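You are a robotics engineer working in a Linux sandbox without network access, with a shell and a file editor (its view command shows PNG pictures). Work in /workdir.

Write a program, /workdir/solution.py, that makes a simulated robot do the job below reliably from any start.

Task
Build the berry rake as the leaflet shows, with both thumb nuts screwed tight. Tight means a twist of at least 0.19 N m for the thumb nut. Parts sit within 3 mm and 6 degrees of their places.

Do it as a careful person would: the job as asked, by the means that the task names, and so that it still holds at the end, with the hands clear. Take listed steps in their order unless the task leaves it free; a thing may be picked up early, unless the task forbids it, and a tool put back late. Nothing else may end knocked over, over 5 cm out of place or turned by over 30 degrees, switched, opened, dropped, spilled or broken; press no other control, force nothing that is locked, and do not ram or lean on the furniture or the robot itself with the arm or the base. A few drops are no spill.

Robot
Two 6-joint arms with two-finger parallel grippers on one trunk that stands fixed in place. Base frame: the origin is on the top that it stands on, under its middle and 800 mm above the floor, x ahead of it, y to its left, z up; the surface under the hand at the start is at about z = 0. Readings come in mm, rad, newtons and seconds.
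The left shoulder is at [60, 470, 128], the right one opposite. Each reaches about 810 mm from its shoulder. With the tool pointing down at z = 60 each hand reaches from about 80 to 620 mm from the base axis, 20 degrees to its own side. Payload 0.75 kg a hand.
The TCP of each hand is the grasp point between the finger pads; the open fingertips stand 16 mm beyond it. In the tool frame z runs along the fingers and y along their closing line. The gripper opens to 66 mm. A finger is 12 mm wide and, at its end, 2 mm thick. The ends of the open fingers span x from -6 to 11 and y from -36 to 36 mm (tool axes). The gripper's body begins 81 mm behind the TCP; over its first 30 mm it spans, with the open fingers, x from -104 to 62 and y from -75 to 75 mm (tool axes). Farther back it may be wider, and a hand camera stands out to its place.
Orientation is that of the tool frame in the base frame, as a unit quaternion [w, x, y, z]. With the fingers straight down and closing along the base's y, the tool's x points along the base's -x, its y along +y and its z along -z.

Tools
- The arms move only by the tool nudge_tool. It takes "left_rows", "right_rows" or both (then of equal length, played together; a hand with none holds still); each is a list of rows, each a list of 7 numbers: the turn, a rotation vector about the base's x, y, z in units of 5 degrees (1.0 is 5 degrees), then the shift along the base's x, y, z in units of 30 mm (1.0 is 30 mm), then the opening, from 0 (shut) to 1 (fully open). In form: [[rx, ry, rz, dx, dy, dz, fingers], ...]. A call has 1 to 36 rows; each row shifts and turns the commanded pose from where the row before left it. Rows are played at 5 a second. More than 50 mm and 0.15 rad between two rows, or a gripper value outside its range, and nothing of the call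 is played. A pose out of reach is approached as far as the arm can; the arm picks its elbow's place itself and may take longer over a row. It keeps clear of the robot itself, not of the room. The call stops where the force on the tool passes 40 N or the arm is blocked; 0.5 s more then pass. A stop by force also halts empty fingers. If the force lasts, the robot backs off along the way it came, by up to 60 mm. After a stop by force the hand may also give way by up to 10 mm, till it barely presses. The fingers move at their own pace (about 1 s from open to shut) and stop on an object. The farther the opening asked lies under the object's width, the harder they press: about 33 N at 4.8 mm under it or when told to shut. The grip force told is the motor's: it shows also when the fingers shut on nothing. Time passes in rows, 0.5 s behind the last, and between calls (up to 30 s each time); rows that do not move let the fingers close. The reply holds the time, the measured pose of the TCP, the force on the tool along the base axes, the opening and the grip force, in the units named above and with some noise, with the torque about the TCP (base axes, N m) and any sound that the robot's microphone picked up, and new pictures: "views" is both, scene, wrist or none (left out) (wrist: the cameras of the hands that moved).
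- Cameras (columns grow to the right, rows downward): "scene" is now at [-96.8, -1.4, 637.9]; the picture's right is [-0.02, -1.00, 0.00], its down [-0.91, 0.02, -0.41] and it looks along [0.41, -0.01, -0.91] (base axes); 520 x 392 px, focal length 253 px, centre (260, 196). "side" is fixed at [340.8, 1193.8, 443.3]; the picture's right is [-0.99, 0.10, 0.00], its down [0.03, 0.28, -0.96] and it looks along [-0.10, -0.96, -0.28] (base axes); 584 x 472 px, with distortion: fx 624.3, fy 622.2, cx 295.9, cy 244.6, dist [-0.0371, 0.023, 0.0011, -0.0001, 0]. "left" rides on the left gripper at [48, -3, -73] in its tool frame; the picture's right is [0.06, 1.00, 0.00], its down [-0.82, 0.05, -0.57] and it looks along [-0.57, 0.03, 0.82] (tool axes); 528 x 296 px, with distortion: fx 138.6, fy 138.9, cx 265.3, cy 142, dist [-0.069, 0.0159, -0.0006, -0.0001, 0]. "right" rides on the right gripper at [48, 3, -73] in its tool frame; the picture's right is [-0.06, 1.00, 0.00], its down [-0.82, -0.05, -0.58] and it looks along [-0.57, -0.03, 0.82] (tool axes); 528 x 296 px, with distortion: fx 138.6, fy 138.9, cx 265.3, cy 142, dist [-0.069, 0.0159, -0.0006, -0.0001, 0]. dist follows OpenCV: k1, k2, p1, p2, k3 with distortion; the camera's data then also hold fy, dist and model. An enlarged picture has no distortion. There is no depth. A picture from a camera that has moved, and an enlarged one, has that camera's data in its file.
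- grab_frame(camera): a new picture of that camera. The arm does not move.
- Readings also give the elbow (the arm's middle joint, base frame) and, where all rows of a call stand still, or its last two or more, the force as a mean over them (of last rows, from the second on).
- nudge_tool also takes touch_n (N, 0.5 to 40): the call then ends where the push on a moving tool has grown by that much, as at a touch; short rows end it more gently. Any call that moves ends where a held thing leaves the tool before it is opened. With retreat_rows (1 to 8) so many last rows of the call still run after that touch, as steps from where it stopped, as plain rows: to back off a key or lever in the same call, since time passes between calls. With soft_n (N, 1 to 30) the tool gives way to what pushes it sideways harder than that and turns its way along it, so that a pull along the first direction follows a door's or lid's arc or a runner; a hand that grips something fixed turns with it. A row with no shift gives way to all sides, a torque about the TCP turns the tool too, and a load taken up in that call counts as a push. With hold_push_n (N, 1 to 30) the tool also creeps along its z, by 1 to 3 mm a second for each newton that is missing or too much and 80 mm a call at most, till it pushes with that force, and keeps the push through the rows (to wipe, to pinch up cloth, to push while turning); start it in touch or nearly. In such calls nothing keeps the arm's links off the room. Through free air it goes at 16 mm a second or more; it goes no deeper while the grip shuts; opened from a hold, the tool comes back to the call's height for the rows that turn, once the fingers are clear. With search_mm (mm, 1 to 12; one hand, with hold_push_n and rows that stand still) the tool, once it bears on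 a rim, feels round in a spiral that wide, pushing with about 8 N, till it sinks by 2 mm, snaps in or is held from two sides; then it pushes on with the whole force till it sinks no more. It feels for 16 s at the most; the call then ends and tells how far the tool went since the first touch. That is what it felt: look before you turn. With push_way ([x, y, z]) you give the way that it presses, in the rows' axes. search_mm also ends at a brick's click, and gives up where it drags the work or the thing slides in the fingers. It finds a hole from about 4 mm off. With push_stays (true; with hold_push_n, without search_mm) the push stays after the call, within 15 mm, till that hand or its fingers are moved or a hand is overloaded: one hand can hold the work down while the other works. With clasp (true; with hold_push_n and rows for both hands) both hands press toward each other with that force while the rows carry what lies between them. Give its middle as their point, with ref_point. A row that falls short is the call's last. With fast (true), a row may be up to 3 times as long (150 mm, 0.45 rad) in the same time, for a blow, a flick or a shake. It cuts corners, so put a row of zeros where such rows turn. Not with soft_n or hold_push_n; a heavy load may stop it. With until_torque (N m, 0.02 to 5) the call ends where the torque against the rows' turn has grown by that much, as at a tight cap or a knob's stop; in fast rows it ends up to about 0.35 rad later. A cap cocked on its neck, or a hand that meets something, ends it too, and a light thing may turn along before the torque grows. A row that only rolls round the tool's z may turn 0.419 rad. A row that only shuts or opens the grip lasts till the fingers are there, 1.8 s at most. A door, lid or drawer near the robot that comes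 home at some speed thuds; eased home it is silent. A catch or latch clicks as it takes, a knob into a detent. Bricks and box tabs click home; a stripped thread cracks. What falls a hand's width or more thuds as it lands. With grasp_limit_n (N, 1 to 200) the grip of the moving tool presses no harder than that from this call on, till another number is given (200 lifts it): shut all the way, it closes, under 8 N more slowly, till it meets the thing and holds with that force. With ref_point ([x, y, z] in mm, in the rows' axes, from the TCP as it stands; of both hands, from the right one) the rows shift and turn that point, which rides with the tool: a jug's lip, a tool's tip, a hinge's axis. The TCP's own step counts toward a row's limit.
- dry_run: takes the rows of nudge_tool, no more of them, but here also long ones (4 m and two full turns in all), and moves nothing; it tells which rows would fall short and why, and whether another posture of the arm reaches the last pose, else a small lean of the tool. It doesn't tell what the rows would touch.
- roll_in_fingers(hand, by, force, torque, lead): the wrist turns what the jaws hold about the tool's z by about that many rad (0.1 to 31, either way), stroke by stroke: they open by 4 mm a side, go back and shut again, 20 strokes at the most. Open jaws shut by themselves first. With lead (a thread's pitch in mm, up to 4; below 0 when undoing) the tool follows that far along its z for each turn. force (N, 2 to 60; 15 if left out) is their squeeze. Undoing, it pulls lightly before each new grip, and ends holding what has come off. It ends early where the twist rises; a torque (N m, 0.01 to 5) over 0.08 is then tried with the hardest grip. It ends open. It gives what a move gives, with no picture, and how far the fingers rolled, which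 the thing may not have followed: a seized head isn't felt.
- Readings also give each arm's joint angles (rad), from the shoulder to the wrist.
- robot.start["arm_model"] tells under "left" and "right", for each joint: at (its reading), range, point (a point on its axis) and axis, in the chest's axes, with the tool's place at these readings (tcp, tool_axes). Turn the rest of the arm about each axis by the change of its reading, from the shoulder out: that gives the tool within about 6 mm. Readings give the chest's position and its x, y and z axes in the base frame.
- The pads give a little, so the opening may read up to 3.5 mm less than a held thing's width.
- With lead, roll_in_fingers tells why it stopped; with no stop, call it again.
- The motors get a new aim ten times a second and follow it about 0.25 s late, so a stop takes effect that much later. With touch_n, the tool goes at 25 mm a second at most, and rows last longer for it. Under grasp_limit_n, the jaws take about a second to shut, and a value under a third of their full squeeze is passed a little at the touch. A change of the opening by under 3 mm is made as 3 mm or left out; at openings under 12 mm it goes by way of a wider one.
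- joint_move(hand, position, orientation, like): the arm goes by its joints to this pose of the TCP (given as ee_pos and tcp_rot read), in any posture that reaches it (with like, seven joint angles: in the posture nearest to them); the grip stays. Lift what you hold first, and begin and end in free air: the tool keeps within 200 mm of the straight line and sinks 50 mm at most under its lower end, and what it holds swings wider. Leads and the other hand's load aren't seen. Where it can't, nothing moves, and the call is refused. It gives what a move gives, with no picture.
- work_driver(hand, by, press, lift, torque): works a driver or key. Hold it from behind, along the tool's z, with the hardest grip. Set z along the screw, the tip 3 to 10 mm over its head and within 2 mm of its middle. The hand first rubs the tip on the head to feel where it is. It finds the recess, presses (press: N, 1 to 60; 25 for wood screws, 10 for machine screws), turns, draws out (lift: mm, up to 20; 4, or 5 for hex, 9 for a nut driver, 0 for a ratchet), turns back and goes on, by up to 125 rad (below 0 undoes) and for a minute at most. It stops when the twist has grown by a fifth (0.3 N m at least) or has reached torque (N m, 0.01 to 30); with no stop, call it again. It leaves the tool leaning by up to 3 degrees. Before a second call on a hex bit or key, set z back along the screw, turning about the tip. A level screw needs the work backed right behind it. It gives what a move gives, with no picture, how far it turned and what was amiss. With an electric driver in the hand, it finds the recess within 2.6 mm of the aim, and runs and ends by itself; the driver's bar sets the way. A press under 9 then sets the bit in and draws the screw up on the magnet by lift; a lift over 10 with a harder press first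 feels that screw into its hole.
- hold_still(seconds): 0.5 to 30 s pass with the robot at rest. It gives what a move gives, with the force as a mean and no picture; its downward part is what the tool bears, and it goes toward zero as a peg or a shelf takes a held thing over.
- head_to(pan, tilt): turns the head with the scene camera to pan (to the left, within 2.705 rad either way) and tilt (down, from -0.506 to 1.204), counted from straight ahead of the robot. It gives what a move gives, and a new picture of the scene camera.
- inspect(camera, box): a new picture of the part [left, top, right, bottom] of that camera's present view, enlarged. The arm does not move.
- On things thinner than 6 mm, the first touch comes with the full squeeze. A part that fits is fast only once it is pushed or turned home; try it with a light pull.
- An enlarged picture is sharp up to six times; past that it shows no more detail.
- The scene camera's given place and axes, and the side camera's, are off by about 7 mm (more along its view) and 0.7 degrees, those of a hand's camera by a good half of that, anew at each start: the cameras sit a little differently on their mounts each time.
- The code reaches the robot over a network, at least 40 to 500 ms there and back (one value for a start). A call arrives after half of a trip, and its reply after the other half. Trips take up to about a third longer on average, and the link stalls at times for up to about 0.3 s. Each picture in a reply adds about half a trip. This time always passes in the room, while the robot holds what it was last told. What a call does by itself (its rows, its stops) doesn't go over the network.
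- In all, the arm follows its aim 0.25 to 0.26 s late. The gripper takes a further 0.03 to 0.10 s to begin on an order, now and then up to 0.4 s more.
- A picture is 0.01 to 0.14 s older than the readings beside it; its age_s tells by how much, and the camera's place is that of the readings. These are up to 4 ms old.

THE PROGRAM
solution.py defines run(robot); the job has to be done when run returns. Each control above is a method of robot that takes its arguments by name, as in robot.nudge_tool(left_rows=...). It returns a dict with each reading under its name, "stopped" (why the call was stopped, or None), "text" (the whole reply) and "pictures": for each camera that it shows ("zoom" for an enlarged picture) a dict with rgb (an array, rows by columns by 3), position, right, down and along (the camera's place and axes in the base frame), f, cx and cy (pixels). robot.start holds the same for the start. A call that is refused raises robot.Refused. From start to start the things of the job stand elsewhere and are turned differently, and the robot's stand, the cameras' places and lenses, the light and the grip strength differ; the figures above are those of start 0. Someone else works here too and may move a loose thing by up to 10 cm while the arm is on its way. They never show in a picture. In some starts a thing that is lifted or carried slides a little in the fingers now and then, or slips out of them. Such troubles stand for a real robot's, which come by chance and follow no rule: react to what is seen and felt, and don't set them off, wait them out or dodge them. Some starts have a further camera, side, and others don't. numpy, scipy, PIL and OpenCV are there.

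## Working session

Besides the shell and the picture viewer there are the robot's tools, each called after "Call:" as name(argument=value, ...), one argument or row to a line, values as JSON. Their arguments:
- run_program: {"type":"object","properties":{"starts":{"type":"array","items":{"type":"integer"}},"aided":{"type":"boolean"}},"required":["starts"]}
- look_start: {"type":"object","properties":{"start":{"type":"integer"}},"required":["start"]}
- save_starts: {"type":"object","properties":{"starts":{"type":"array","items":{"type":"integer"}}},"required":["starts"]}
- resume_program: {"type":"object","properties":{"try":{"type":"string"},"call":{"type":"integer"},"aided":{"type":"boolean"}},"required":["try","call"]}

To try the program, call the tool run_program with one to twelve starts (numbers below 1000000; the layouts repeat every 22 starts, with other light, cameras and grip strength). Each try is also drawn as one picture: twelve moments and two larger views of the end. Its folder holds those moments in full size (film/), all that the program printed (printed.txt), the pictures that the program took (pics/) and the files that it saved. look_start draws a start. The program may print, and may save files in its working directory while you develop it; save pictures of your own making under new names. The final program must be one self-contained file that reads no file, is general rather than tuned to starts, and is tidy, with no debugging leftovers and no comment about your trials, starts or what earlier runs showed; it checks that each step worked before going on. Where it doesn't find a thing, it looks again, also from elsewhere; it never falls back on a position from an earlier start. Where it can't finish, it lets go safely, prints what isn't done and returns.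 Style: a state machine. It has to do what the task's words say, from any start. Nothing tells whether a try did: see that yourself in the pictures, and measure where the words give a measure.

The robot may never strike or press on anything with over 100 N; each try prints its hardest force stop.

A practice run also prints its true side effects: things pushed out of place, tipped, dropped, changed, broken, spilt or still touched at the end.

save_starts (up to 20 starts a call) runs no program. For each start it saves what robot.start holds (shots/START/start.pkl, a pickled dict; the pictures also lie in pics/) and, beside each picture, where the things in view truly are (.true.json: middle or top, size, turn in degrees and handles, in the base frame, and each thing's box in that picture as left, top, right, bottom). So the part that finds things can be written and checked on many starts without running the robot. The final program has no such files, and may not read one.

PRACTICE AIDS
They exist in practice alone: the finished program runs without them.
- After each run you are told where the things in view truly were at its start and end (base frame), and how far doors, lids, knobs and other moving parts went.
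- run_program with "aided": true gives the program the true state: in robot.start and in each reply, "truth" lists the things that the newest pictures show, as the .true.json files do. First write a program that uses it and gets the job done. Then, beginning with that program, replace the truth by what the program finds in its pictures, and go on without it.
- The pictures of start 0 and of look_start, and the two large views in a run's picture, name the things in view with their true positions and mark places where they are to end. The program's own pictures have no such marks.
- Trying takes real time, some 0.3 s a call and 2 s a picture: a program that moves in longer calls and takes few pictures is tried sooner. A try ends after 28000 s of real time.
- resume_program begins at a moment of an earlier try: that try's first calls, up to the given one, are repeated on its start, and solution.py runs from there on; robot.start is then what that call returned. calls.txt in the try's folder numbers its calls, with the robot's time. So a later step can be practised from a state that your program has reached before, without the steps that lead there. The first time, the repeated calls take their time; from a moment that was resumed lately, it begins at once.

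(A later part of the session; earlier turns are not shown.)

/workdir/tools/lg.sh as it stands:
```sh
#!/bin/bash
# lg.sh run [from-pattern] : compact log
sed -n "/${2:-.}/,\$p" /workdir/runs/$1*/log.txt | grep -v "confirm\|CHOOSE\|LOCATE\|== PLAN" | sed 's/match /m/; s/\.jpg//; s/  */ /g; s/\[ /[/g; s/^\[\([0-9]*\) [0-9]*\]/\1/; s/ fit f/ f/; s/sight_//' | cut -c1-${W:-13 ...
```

```bash
cd /workdir && tools/lg.sh 025_start53 | awk '$1+0>=371 && $1+0<=506' | grep -v " body \|rake m" | cut -c1-110 | head -130
```

```text
371 == PICK handle right cost 0.0 lean 0 yaw 89 ->[328.82 -207.27 88.81]
374 f087_part m0.71 n 210 [0.26 0.07 0.05 0.36 0.33 -0.81]
377 f088_part m0.73 n 210 [0.16 0.03 -0.09 -0.06 0.2 0.16]
382 settle True 4 [[0.9, 0.0, -0.1]]
383 grip 0.0 -> 20.8 force 33
385 f089_held m0.73 n 198 [0.03 -0.5 0.06 0.05 0.23 -0.16]
385 == FIT 
390 f090_held m0.67 n 441 [0.03 0.04 0.04 -0.06 -0.01 0.11]
396 f092_held m0.68 n 198 [0.1 -0.2 -0.05 0.06 -0.01 -0.14]
398 settle True 2 [[-0.1, 0.2, -0.2], [-0.4, 0.2, -0.5]]
399 sink 3.0>1.8 [1. 0.1] F [2. 2. 3.]
400 sink 3.0>2.4 [0.2 0.4] F [1. -0. 3.]
401 sink 3.0>3.0 [1. -0.3] F [2. 0. 3.]
402 sink 3.0>3.0 [0.2 -0.4] F [2. 1. 3.]
403 sink 3.0>3.7 [0.1 0.1] F [2. 1. 2.]
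404 sink 3.0>2.7 [0. -0.9] F [2. 2. 2.]
405 sink 3.0>2.1 [-0.2 -0.6] F [2. 1. 3.]
406 sink 3.0>1.5 [-0.2 -0.6] F [2. 0. 8.]
407 sink 3.0>0.8 [-0.3 -0.7] F [3. -0. 10.]
408 relax ease push [0.1 1.6 -3.7] moved [-0.1 -0.2 -0.2] F [2. 1. 2.]
409 f093_held m0.67 n 189 [1.59 0.21 -0.04 -0.07 0.04 0.55]
412 settle True 3 [[-0.3, 0.2, -0.7], [0.0, 0.2, -0.9]]
413 sink 3.0>0.2 [0.8 0.6] F [2. -0. 6.]
414 sink 3.0>0.1 [1.2 0.6] F [2. 0. 11.]
415 sink 3.0>-0.1 [1.1 0.5] F [0. -1. 11.]
416 sink 3.0>-0.0 [1.1 0.5] F [-1. -1. 13.]
417 relax ease push [-3.8 -2.2 -10.5] moved [-0.3 -0.1 0.1] F [-4. -6. -3.]
418 f094_held m0.64 n 190 [-0.24 0.53 0.11 0.07 -0.02 -0.1 ]
422 settle True 4 [[-0.3, 0.2, 0.3], [-0.3, 0.2, -0.3]]
423 sink 3.0>2.2 [0.7 0.6] F [1. 3. 6.]
424 sink 3.0>0.1 [0.8 0.5] F [3. 4. 8.]
425 sink 3.0>-0.0 [0.8 0.7] F [-0. -1. 10.]
426 sink 3.0>-0.0 [1. 0.6] F [2. 2. 12.]
427 sink 3.0>-0.0 [0.6 0.6] F [1. 2. 13.]
428 relax ease push [-3.5 -3.2 -11.3] moved [-0.3 -0.2 -0. ] F [-4. -3. -3.]
429 f095_held m0.66 n 187 [-0.05 0.21 -0.11 -0.05 -0.05 0.08]
431 settle True 2 [[0.0, -0.4, 0.3], [-0.3, -0.4, 0.3]]
432 sink 3.0>1.9 [0.3 1.4] F [0. -0. 3.]
433 sink 3.0>0.6 [0.5 1.8] F [2. 3. 7.]
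434 sink 3.0>-0.0 [0.6 1.7] F [2. 4. 10.]
435 sink 3.0>0.1 [0.3 1.5] F [-1. 2. 10.]
436 sink 3.0>0.0 [0.3 1.4] F [3. 4. 14.]
437 relax ease push [-2.4 -5.8 -10.5] moved [-0.3 -1.1 0. ] F [-2. -3. -1.]
438 f096_held m0.65 n 190 [-0.31 -0.08 -0.08 0. 0.01 0.06]
440 settle True 2 [[0.5, 0.2, -0.5], [0.4, 0.2, -0.4]]
441 sink 3.0>1.4 [0.8 0.8] F [1. -0. 4.]
442 sink 3.0>0.2 [0.8 0.9] F [0. 2. 6.]
443 sink 3.0>0.0 [0.9 0.9] F [3. 2. 13.]
444 sink 3.0>0.0 [0.9 0.9] F [0. -1. 12.]
445 relax ease push [-3.3 -3.1 -9. ] moved [0. -0.1 -0. ] F [-2. -1. 2.]
446 f097_held m0.67 n 185 [-0.56 0.49 -0. -0.04 0.01 0.01]
450 settle True 4 [[0.2, 0.1, -0.2], [0.3, 0.1, -0.2]]
451 sink 3.0>1.9 [-0. -0.2] F [1. 3. 3.]
452 sink 3.0>0.1 [0.1 -0.1] F [2. 3. 11.]
453 sink 3.0>0.0 [0.1 -0.1] F [2. 3. 12.]
454 sink 3.0>-0.1 [0.3 -0.1] F [2. 1. 15.]
455 relax ease push [-0.5 0.2 -8.9] moved [-0.3 -0.2 -0. ] F [0. -1. -2.]
456 f098_held m0.65 n 189 [-0.02 0.43 0.17 -0.1 -0.01 0.25]
462 settle True 6 [[-0.3, 0.1, -0.5], [-0.5, 0.1, -0.4]]
463 sink 3.0>0.5 [0.6 0.4] F [1. 0. 1.]
464 sink 3.0>1.2 [0.9 0.4] F [2. 1. 6.]
465 sink 3.0>0.1 [0.9 0.4] F [2. 1. 11.]
466 sink 3.0>-0.1 [0.9 0.5] F [1. -0. 12.]
467 relax ease push [-3. -2. -9.] moved [-0. 0. -0.1] F [-2. -3. -1.]
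468 f099_held m0.64 n 188 [-0.29 0.02 -0.13 0.05 -0.07 -0.01]
468 PRINT fit: the handle does not go on
468 == RECOVER 
473 f100_near m0.52 n 571 [-0.02 -0.22 0.05 -0.5 -0.33 -0.25]
474 f101_held m0.72 n 193 [-3.2 0.28 0.21 0.03 -0.07 -1.73]
474 == FIT 
478 f102_held m0.68 n 443 [-3.76 0.1 0.11 0. 0.11 -1.59]
483 f104_held m0.69 n 205 [-0.02 -0.2 0.02 -0.01 0.04 -0.1 ]
485 settle True 2 [[0.2, -0.3, 0.9], [0.1, -0.3, 0.9]]
486 sink 3.0>2.5 [0.5 0. ] F [1. 1. 2.]
487 sink 3.0>2.4 [0.3 -0.1] F [-1. 1. 2.]
488 sink 3.0>2.6 [1. -0.8] F [1. 2. 3.]
489 sink 3.0>4.2 [0.4 -0.5] F [1. 1. 2.]
490 sink 3.0>2.9 [-0.2 -0.2] F [2. 0. 2.]
491 sink 3.0>2.8 [-0.4 -0.5] F [2. 1. 2.]
492 sink 3.0>3.4 [-0.2 0.3] F [-1. -0. 2.]
493 sink 3.0>3.3 [-0. 0.9] F [2. 1. 3.]
494 sink 2.7>1.2 [0.1 0.7] F [2. 3. 9.]
495 sink 1.5>0.0 [0.2 0.8] F [2. 2. 10.]
496 relax ease push [-0.5 -1.2 -2.9] moved [-0.1 0. 0.1] F [2. 2. 0.]
497 f105_held m0.69 n 197 [-0.06 0.62 -0.03 -0.01 -0.04 0.18]
498 grip 29.8 -> 29.8 force 0
499 == VERIFY 
501 f107_part m0.70 n 245 [0.05 0.19 -0.06 -0.86 0.61 0.03]
501 off handle [0.05 0.19 -0.06 -0.86 0.61 0.04] []
501 PRINT the handle sits 1.1 mm and 0.2 degrees off its place
506 == PICK first nut left cost 6.7 lean 0 yaw -63 ->[233.43 -44.28 13. ]
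```

```bash
cd /workdir && tools/lg.sh 025_start53 | awk '$1+0>=784 && $1+0<=900' | grep -v " body \|rake m\|sink" | cut -c1-130 | head -70; sed -n '872,882p' runs/025_start53/calls.txt
```

```text
784 == PICK second nut left cost 15.5 lean 45 yaw 156 ->[233.43 -44.28 13. ]
788 f150_part m0.73 n 141 [-1.31 0.04 0.24 -0.3 1.13 0.78]
791 f151_part m0.68 n 158 [-2.19 0.75 0.02 0.15 0.05 0.07]
796 grip 0.0 -> 24.3 force 33
798 f152_held m0.74 n 138 [-0.36 0.2 -0.62 -0.02 0.14 0.3 ]
798 == SET_DOWN 
798 PRINT set_down: no clear way
798 == RECOVER 
803 f153_near m0.50 n 563 [-0.01 0.03 0.29 0.75 -0.25 -0.63]
804 f154_held m0.83 n 135 [0.08 0.02 0.06 0.03 -0.02 -0.03]
804 == SET_DOWN 
807 f155_held m0.76 n 135 [-0.04 -0.08 0.08 -0.06 -0.01 0.03]
815 relax ease push [-4.8 2.5 -6. ] moved [0. 0.4 0.2] F [0. 6. -1.]
816 grip 33.3 -> 33.3 force 0
821 == PICK second nut right cost 4.5 lean 0 yaw 149 ->[331.3 -154.35 95. ]
824 f157_part m0.79 n 128 [-0.18 0.44 0.79 -0.49 -1.35 0.1 ]
827 f158_part m0.78 n 149 [0.18 0. -0.2 0.1 -0.17 -0.02]
828 grip 33.5 -> 33.4 force 0
833 settle True 4 [[-0.3, 1.0, 0.0]]
834 grip 0.0 -> 24.3 force 33
836 f159_held m0.86 n 143 [0.11 0.04 -0. -0.37 0.25 -0.27]
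836 == FIT 
841 f160_held m0.73 n 251 [-0.04 -0.04 -0.08 0.02 0.04 -0.1 ]
847 f162_held m0.78 n 251 [-0.05 -0.12 -0.06 -0. -0.02 0.06]
849 settle True 1 [[0.4, -0.1, -0.5]]
857 relax ease push [-1.2 -1.3 -6.8] moved [-0.1 0.1 -0.1] F [2. 2. 1.]
858 f164_held m0.80 n 142 [-0.13 -0.03 -0.02 -0.01 0.06 0.01]
859 grip 33.2 -> 33.1 force 0
860 == VERIFY 
862 f166_part m0.77 n 149 [-0.11 0.14 -0.25 0.76 0.17 0.73]
862 off second nut [-0.11 0.14 -0.25 0.76 0.17 0.72] [-91, 105]
862 PRINT the second nut sits 1.1 mm and 0.1 degrees off its place
862 == SCREW 
866 f168_part m0.77 n 149 [-0.07 -0.02 0.05 0.1 0.23 5.65]
866 nut in tool [1.6 1.1 46.3] h 5.0 yaw 0 [-91, 105] [29, 15]
874 settle True 7 [[0.9, 0.5, 1.6]]
877 relax settle push [-2.7 -2.6 -10.9] moved [-0.2 -0. 0.1] F [4. 5. 10.]
877 settle False 3 [[3.0, 2.7, 11.2]]
878 relax surround push [0. 0. 0.] moved [0. 0. 0.] F [2. 3. 9.]
879 PRINT screw: the fingers shut to 0.0 mm on the nut
879 == RECOVER 
884 f169_near m0.47 n 573 [-0.01 0.01 -4.19 8.91 7.77 -0.53]
886 f171_near m0.47 n 572 [-0.03 0.07 -0.01 0.04 -0.15 -0.46]
886 == SCREW 
890 f173_part m0.77 n 149 [-0.03 0.09 2.37 0.55 0.12 5.69]
890 nut in tool [0.7 2.6 44.2] h 5.0 yaw 2 [-91, 108] [29, 18]
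899 settle True 5 [[-0.3, -0.1, -0.2]]
900 relax surround push [0. 0. 0.] moved [1. 0.7 0.1] F [3. 3. -2.]
872 1095.7 s nudge_tool
873 1096.8 s nudge_tool
874 1097.8 s nudge_tool
875 1099.0 s nudge_tool
876 1100.1 s nudge_tool
877 1101.1 s nudge_tool
878 1102.1 s nudge_tool
879 1103.5 s nudge_tool
880 1105.4 s nudge_tool
881 1106.5 s nudge_tool
882 1110.5 s nudge_tool
```

```bash
cd /workdir && tools/lg.sh 025_start57 | awk '$1+0>=169 && $1+0<=232' | grep -v " body \|rake m" | cut -c1-110 | head -70
```

```text
169 == PICK far side right cost 3.1 lean 15 yaw -90 ->[293.36 -132.38 22.93]
172 f051_part m0.75 n 135 [0.1 0.1 0.07 0.31 -0.61 0.1 ]
176 f052_part m0.75 n 148 [0.08 -0.24 0.07 -0.06 0.34 -0.02]
181 grip 0.0 -> 7.0 force 27
183 f053_held m0.71 n 141 [0.43 -0.1 -0.29 -0.02 0.14 0.56]
183 == FIT 
188 f054_held m0.61 n 251 [0.02 -7.9 -0.3 0.73 -0.12 -2.71]
188 wide held 0.67 [0.03 -3.34 0.13 -0.36 0.03 1.37]
188 f055_held m0.67 n 256 [0.02 -0.02 0.01 -0.02 0. 0.04]
188 PRINT slid far side [-0. -11. 0. -1. -0. 1.]
195 f057_held m0.60 n 257 [0.04 -9.98 0.22 -0.02 -0.1 -2.39]
195 wide held 0.71 [-0.02 -2.63 0.15 0.15 -0.01 0.12]
195 f058_held m0.71 n 245 [-0.02 -0. -0.01 -0. 0. 0. ]
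195 PRINT slid far side [0. -13. -0. -1. -0. 2.]
200 settle True 4 [[1.3, 0.2, -0.2], [1.3, 0.2, -0.1]]
201 sink 3.0>-0.1 [-0.1 0. ] F [4. 4. 12.]
202 relax ease push [0.5 -0.2 -2.2] moved [-0.2 0.2 0.1] F [3. 4. 5.]
203 slot_in -2.4>-0.2 [-0.2 -0.9] F [5. 4. -2.]
205 f060_held m0.73 n 242 [0.06 -0.83 0.43 0.07 0.05 1.85]
211 relax settle push [3.8 1.4 -9.3] moved [-0. -0.2 0.2] F [-3. -0. 2.]
211 settle False 5 [[-0.8, 0.4, 2.8], [-0.8, 0.5, 2.8]]
212 sink 3.0>-0.1 [-0.1 -0.1] F [4. 4. 10.]
213 sink 3.0>-0.0 [0. -0.1] F [1. 2. 15.]
214 relax ease push [0.2 0.4 -4.8] moved [-0. 0.1 0. ] F [0. 2. 4.]
215 slot_in 0.4>0.0 [0. -0.] F [-4. -2. 2.]
217 f062_held m0.73 n 244 [-0.14 -0.03 0.03 -0. 0.02 0.12]
223 relax settle push [1.1 1.2 -10. ] moved [-0. 0. 0.] F [4. 5. 6.]
223 settle False 5 [[-0.3, -0.1, 2.4], [-0.3, -0.0, 2.5]]
224 sink 3.0>0.0 [0.1 0. ] F [0. 1. 9.]
225 sink 3.0>0.0 [0.2 0. ] F [0. 2. 13.]
226 relax ease push [-0. 0.1 -4.7] moved [-0. 0. 0.] F [-0. 2. 5.]
227 slot_in -0.1>0.0 [-0. 0.] F [-0. 2. 3.]
229 f064_held m0.72 n 242 [-0.09 0.06 -0.13 -0. -0. 0.02]
```

```bash
cd /workdir && tools/lg.sh 025_start52 | awk '$1+0>=208 && $1+0<=275' | grep -v " body \|rake m" | cut -c1-110 | head -75
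```

```text
208 == PICK near side right cost 4.2 lean 15 yaw -90 ->[299.62 -207.22 23.01]
211 f078_part m0.77 n 137 [0.15 -0.39 0.35 0.65 0.16 1.28]
213 f079_part m0.71 n 149 [-0.06 -0.22 0.06 -0.12 -0.1 -0.06]
219 grip 0.0 -> 6.8 force 33
221 f080_held m0.67 n 145 [-0.19 -0.1 -0.13 0.06 -0.06 0.09]
221 == FIT 
226 f081_held m0.68 n 248 [0.22 -0.7 0.17 0.81 -0.19 -2. ]
231 f083_held m0.70 n 246 [0.13 -0.19 -0.03 0.23 -0.05 -0.49]
240 settle True 8 [[-0.1, -0.3, 0.1], [-0.1, -0.2, 0.1]]
241 sink 3.0>2.0 [0.8 0.6] F [1. 1. 2.]
242 sink 3.0>2.9 [0.4 -0.1] F [-0. 0. 2.]
243 sink 1.4>0.5 [0.9 0.3] F [0. 1. 3.]
244 sink 0.9>1.0 [-0.3 -0.2] F [0. 0. 2.]
245 relax ease push [0. 0. 0.] moved [0.1 0. -0.5] F [4. 4. -0.]
246 let_down -0.8>-0.2 [0.4 -1. ] F [6. 5. -1.]
247 let_down -0.6>-0.9 [1.8 -0.7] F [7. 3. -1.]
248 let_down 0.6>-0.8 [-2.3 -0.4] F [-4. -3. -0.]
249 let_down 1.7>0.5 [0.2 -0.6] F [-5. -4. 4.]
250 let_down 1.8>0.3 [0.8 -0.4] F [-6. -4. 4.]
251 sink 3.0>0.2 [0.2 0.3] F [2. -1. 15.]
252 relax ease push [-0.9 3.1 -5.8] moved [-0.1 -0.2 0.1] F [2. 1. 2.]
253 let_down -1.0>-0.3 [-0.8 -0.9] F [1. 0. -4.]
254 sink 3.0>0.2 [0.3 0.1] F [3. 1. 10.]
255 sink 3.0>-0.0 [0.3 0.2] F [-1. -2. 12.]
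256 relax ease push [-0.4 -0.3 -4.9] moved [-0. 0.1 -0.2] F [2. 3. 4.]
257 let_down -1.0>-0.1 [0.6 -0.8] F [2. 0. -2.]
258 sink 3.0>-0.0 [0.2 0.2] F [-1. -1. 9.]
259 sink 3.0>0.0 [0.2 0.2] F [-1. -2. 10.]
260 sink 3.0>0.1 [0.4 0.4] F [-1. -4. 16.]
261 relax ease push [-0.6 -0.6 -7.8] moved [0.1 0.2 -0.3] F [2. 2. 2.]
262 let_down -1.0>-0.1 [0.9 -0.6] F [6. 5. -2.]
263 f085_held m0.73 n 148 [-0. 0.72 0.04 0.08 0.05 0.26]
264 slot_in -7.9>-7.5 [-1.1 0.3] F [0. -1. -4.]
266 f086_held m0.70 n 246 [0.02 0.01 0.14 0.08 -0.07 -0.22]
269 settle True 2 [[0.5, -0.1, 0.3], [0.5, -0.2, 0.3]]
270 sink 3.0>1.9 [0.3 0.2] F [2. -0. 2.]
271 sink 3.0>2.9 [-0.2 -0.5] F [1. 0. 1.]
272 sink 1.9>2.2 [0. -0.3] F [0. 1. 3.]
273 relax ease push [0. 0. 0.] moved [0.5 0.3 -0.1] F [4. 2. 0.]
274 let_down -0.8>1.1 [0.1 -0.5] F [5. 2. -3.]
275 let_down -1.9>-2.3 [-0. -0.3] F [7. 4. -1.]
```

```bash
cd /workdir; cat build.sh; wc -l src/*.py dev/*.py
```

```text
#!/bin/bash
# usage: build.sh [extra dev files]
cd /workdir; cat src/*.py "$@" > solution.py; python3 -c "import ast;ast.parse(open('solution.py').read())"
   196 src/10_geom.py
   281 src/20_vision.py
   127 src/25_parts.py
   150 src/30_kinds.py
   330 src/40_arm.py
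   185 src/50_head.py
   154 src/60_plan.py
   445 src/70_hand.py
   307 src/80_job.py
    44 dev/ba.py
    16 dev/dr.py
    22 dev/dv.py
    19 dev/e1.py
    34 dev/e2.py
    34 dev/e3.py
    24 dev/e4.py
    39 dev/e5.py
   155 dev/hooks.py
    37 dev/lib0.py
    39 dev/models_param.py
    25 dev/off.py
    28 dev/t_ident.py
    31 dev/t_plan.py
    31 dev/x1.py
  2753 total
```

```bash
cd /workdir; cat src/80_job.py
```

```text
# ---------------------------------------------------------------- the job

Step = namedtuple('Step', 'name parts seat')
SIDES, NUTS = ('near side', 'far side'), ('first nut', 'second nut')
STEPS = (Step('comb', ('comb',), COMB_SEAT),
         Step('right side', SIDES, SIDE_SEATS['right']), Step('left side', SIDES, SIDE_SEATS['left']),
         Step('gate', ('gate',), GATE_SEAT), Step('top board', ('top',), TOP_SEAT), Step('handle', ('handle',), HANDLE_SEAT),
         Step('right nut', NUTS, NUT_SEATS['right']), Step('left nut', NUTS, NUT_SEATS['left']))


class State(Enum):
    SURVEY = auto()
    CALIBRATE = auto()
    CHOOSE = auto()
    LOCATE = auto()
    SCOUT = auto()
    PLAN = auto()
    PICK = auto()
    SET_DOWN = auto()
    FIT = auto()
    VERIFY = auto()
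    SCREW = auto()
    RETIGHTEN = auto()
    RECOVER = auto()
    REGRIP = auto()
    GIVE_UP = auto()
    FINISH = auto()
    END = auto()


class Job:
    """The state machine; each state is the method of its name and returns the next state."""
    PATIENCE = 8
    # Places to look down from, in the board's frame: x, y and the tool's yaw.
    LOOKOUTS = {'right': ((-110, -20, 0), (30, -130, 90), (30, 130, -90), (-110, -260, 0), (40, -260, 0), (110, 0, 180)),
                'left': ((-110, 180, 0), (40, 200, 0), (-110, 400, 0), (40, 400, 0))}

    def __init__(self, robot):
        self.link, self.world = Link(robot), World()
        self.head = Head(self.link, self.world)
        self.hands = {name: Hand(Arm(self.link, name), self.world) for name in ('right', 'left')}
        self.number = self.transfer = None
        self.setbacks, self.failed, self.scouted = 0, [], False

    def run(self, state=State.SURVEY):
        while state is not State.END:
            try:
                state = getattr(self, state.name.lower())()
            except (Setback, self.link.robot.Refused) as trouble:
                print('%s: %s' % (state.name.lower(), trouble))
                self.setbacks += 1
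                if state in (State.PICK, State.SET_DOWN, State.FIT, State.VERIFY):
                    self.failed.append(self.transfer)
                state = State.RECOVER if self.setbacks <= self.PATIENCE else State.GIVE_UP

    # ---- what is known

    @property
    def step(self):
        return STEPS[self.number]

    @property
    def hand(self):
        return self.hands[self.transfer.arm.name]

    def planner(self):
        return Planner(self.world, [hand.arm for hand in self.hands.values()], self.failed)

    def fitted(self, step):
        """The part that sits at this step's seat, if any."""
        for name in step.parts:
            part = self.world.parts[name]
            if part.seat is not None and np.allclose(part.seat[:3, 3], step.seat[:3, 3], atol=1):
                return part
        return None

    def done(self, step):
        part = self.fitted(step)
        return part is not None and (part.tight or part.shape is not NUT)

    def candidates(self):
        """The parts that may serve for the present step."""
        taken = [self.fitted(step) for step in STEPS[:self.number]]
        return [self.world.parts[name] for name in self.step.parts if self.world.parts[name] not in taken]

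    def park(self, but=None):
        for hand in self.hands.values():
            if hand is not but:
                hand.park()

    def hand_at(self, nut):
        """Brings the nearest hand that reaches a nut on its stud over it."""
        able = [hand for hand in self.hands.values() if hand.nut_grip(nut.seat, THREAD_LENGTH) is not None]
        if not able:
            raise Setback('no hand reaches the %s' % nut.name)
        hand = min(able, key=lambda hand: np.linalg.norm(hand.arm.tool[:3, 3] - nut.middle()))
        self.park(but=hand)
        hand.go_over_nut(nut)
        return hand

    def add_leads(self, plan):
        """A part that fell right over the place that it came from or was going to may be lying there."""
        part = plan.part
        if len(part.leads) == 1:
            places = [plan.start] + ([] if plan.seat is None else [self.world.body @ shifted(plan.seat, z=part.kind.proud)])
            part.leads[:0] = [T for T in places if np.linalg.norm(T[:2, 3] - part.leads[0][:2, 3]) < 15]

    def is_home(self, part, seat):
        """Looks whether the part sits at this seat, and notes it if it does."""
        off = self.hand.check_seated(part, shifted(seat, z=part.kind.proud))
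        distance = np.linalg.norm(off[3:])
        turn, most = (tilt_of(part.T), 8) if part.shape is NUT else (np.degrees(np.linalg.norm(off[:3])), 4)
        print('the %s sits %.1f mm and %.1f degrees off its place' % (part.name, distance, turn))
        if distance < 2.5 and turn < most:
            part.seat = seat
        return part.seat is not None

    def fell_into_seat(self):
        """Whether the part that is about to be picked up already sits where it is to go."""
        part, seat = self.transfer.part, self.transfer.seat
        if seat is None or part.seat is not None:
            return False
        lying = inv(self.world.body) @ part.T
        seat = min(alike(part, seat), key=lambda like: np.linalg.norm(turn_vector(lying @ inv(like))))
        off = twist_between(shifted(seat, z=part.kind.proud), lying, apply(seat, part.shape.middle))
        return np.linalg.norm(off[3:]) < 5 and np.linalg.norm(off[:3]) < 0.3 and self.is_home(part, seat)

    # ---- the states

    def survey(self):
        self.park()
        self.head.find_board()
        for name in ('comb',) + NUTS:
            self.world.parts[name].T = self.head.search(self.world.parts[name])
        return State.CALIBRATE

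    def calibrate(self):
        for hand in reversed(self.hands.values()):
            if not hand.calibrated:
                hand.calibrate()
                hand.park()
        return State.CHOOSE

    def choose(self):
        number = next((n for n, step in enumerate(STEPS) if not self.done(step)), len(STEPS))
        if number != self.number:
            self.number, self.setbacks, self.failed = number, 0, []
        if number == len(STEPS):
            return State.RETIGHTEN
        return State.LOCATE if self.fitted(self.step) is None else State.SCREW

    def locate(self):
        """Makes sure of where the parts for this step lie, and of the loose ones that could be in their way."""
        self.park()
        self.scouted = False
        wanted = self.candidates()
        loose = [self.world.parts[name] for name in NUTS if self.number < 3]
        missing = []
        for part in wanted + loose:
            if part.seat is None and (part.T is None or self.head.confirm(part, part.T, spread(2, 2, 2, 2)) is None):
                part.T = None
                missing.append(part)
        for part in missing:
            part.T = self.head.search(part)
        return State.SCOUT if all(part.T is None for part in wanted) or self.setbacks in (3, 5, 7) else State.PLAN

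    def scout(self):
        """Looks for the parts with a hand's camera: where the head saw them, and then all over the board."""
        self.scouted = True
        for part in self.candidates():
            if part.seat is None:
                part.T = next((T for T in self.sightings(part) if T is not None), part.T)
        if all(part.T is None for part in self.candidates()):
            raise Setback('no %s is to be seen' % self.step.name)
        return State.PLAN

    def sightings(self, part):
        """What each hand in turn sees of the part."""
        rounds = [(self.hands[name], [(*apply(self.world.board, (x, y, 0))[:2], yaw) for x, y, yaw in places])
                  for name, places in self.LOOKOUTS.items()]
        if part.T is not None:
            x, y, _ = part.middle()
            hand = self.hands['left' if y > 0 else 'right']
            rounds.insert(0, (hand, [(x, y, yaw * -hand.arm.side) for yaw in (0, 90, -60)]))
        for hand, places in rounds:
            self.park(but=hand)
            yield hand.scout(part, places)

    def plan(self):
        world, planner = self.world, self.planner()
        wanted = [part for part in self.candidates() if part.T is not None]
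        blocking = [part for part in world.parts.values() if self.number < 3
                    and part.loose() and part.shape is NUT and world.in_the_way(part, part.T)]
        self.transfer = blocking and planner.aside(blocking[0]) or planner.step(wanted, self.step.seat)
        if self.transfer is not None:
            return State.PICK
        if self.scouted:
            raise Setback('no grip serves for the %s' % self.step.name)
        return State.SCOUT

    def pick(self):
        self.park(but=self.hand)
        if not self.hand.approach(self.transfer):
            return State.PLAN
        if self.fell_into_seat():
            return State.CHOOSE
        self.hand.pick(self.transfer)
        return State.SET_DOWN if self.transfer.seat is None else State.FIT

    def set_down(self):
        self.hand.set_down(self.transfer.goal)
        return State.CHOOSE

    def fit(self):
        (self.hand.slot_in if self.transfer.part.shape is SIDE else self.hand.fit_on)(self.transfer.seat)
        self.hand.let_go()
        return State.VERIFY

    def verify(self):
        if not self.is_home(self.transfer.part, self.transfer.seat):
            raise Setback('the %s is not home' % self.transfer.part.name)
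        return State.CHOOSE

    def screw(self):
        nut = self.fitted(self.step)
        hand = self.hand_at(nut)
        hand.run_down(nut)
        hand.tighten(nut, 2)
        hand.let_go()
        off = hand.check_seated(nut, nut.seat)
        print('the %s is tight, %.1f mm over its place' % (self.step.name, off[5]))
        if off[5] > 1.5:
            raise Setback('the %s has stuck short of the handle' % self.step.name)
        nut.tight = True
        return State.CHOOSE

    def retighten(self):
        """Tries the first nut again, now that the second one presses on the handle too."""
        nut = self.fitted(STEPS[-2])
        hand = self.hand_at(nut)
        hand.tighten(nut, 1)
        hand.let_go()
        return State.FINISH

    def recover(self):
        """Gets the hands clear, finds the rake again and goes on with what is still held."""
        if self.number is None:
            return State.SURVEY
        for hand in self.hands.values():
            if not hand.parked():
                hand.draw_back()
        self.park()
        self.head.find_rake()
        if self.transfer is None:
            return State.CHOOSE
        if self.hand.arm.held is None:
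            self.add_leads(self.transfer)
            return State.CHOOSE
        again = sum(plan is self.transfer for plan in self.failed) % 2
        if not (self.hand.sight_held(needed=False) and again and self.hand.can_set(self.transfer.goal, 20)):
            return State.REGRIP
        return State.SET_DOWN if self.transfer.seat is None else State.FIT

    def regrip(self):
        """Puts down a part that lies badly in the fingers; one that can't stand by itself is set right on the board."""
        hand = self.hand
        stands = hand.arm.held.shape not in (SIDE, GATE)
        place = self.planner().way_down(hand.arm, hand.present_pinch() if stands else hand.pinch)
        if place is None:
            raise Setback('no place serves to put the %s down' % hand.arm.held.name)
        if stands:
            hand.set_down(place)
            return State.CHOOSE
        hand.square_up(place)
        return State.FIT

    def give_up(self):
        """Lays down what is held and gets the hands clear, as far as that can be done."""
        for hand in self.hands.values():
            for action in (hand.draw_back, lambda: self.lay_down(hand), hand.park):
                try:
                    if hand.calibrated and (hand.arm.held is not None or not hand.parked()):
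                        action()
                except (Setback, self.link.robot.Refused) as trouble:
                    print('give_up: %s' % trouble)
        print('not done: ' + (', '.join(step.name for step in STEPS if not self.done(step)) or 'the last check'))
        return State.END

    def lay_down(self, hand):
        if hand.arm.held is not None:
            place = self.planner().way_down(hand.arm, hand.present_pinch())
            if place is not None:
                hand.travel(hand.above(place @ inv(hand.arm.in_hand), 25, 12))
            hand.sink(hand.lowest(hand.arm.tool) + BOARD_TOP, 4.0)
            hand.ease()
            hand.let_go()

    def finish(self):
        self.park()
        print('the rake is built and both nuts are tight')
        return State.END


def run(robot):
    Job(robot).run()
```

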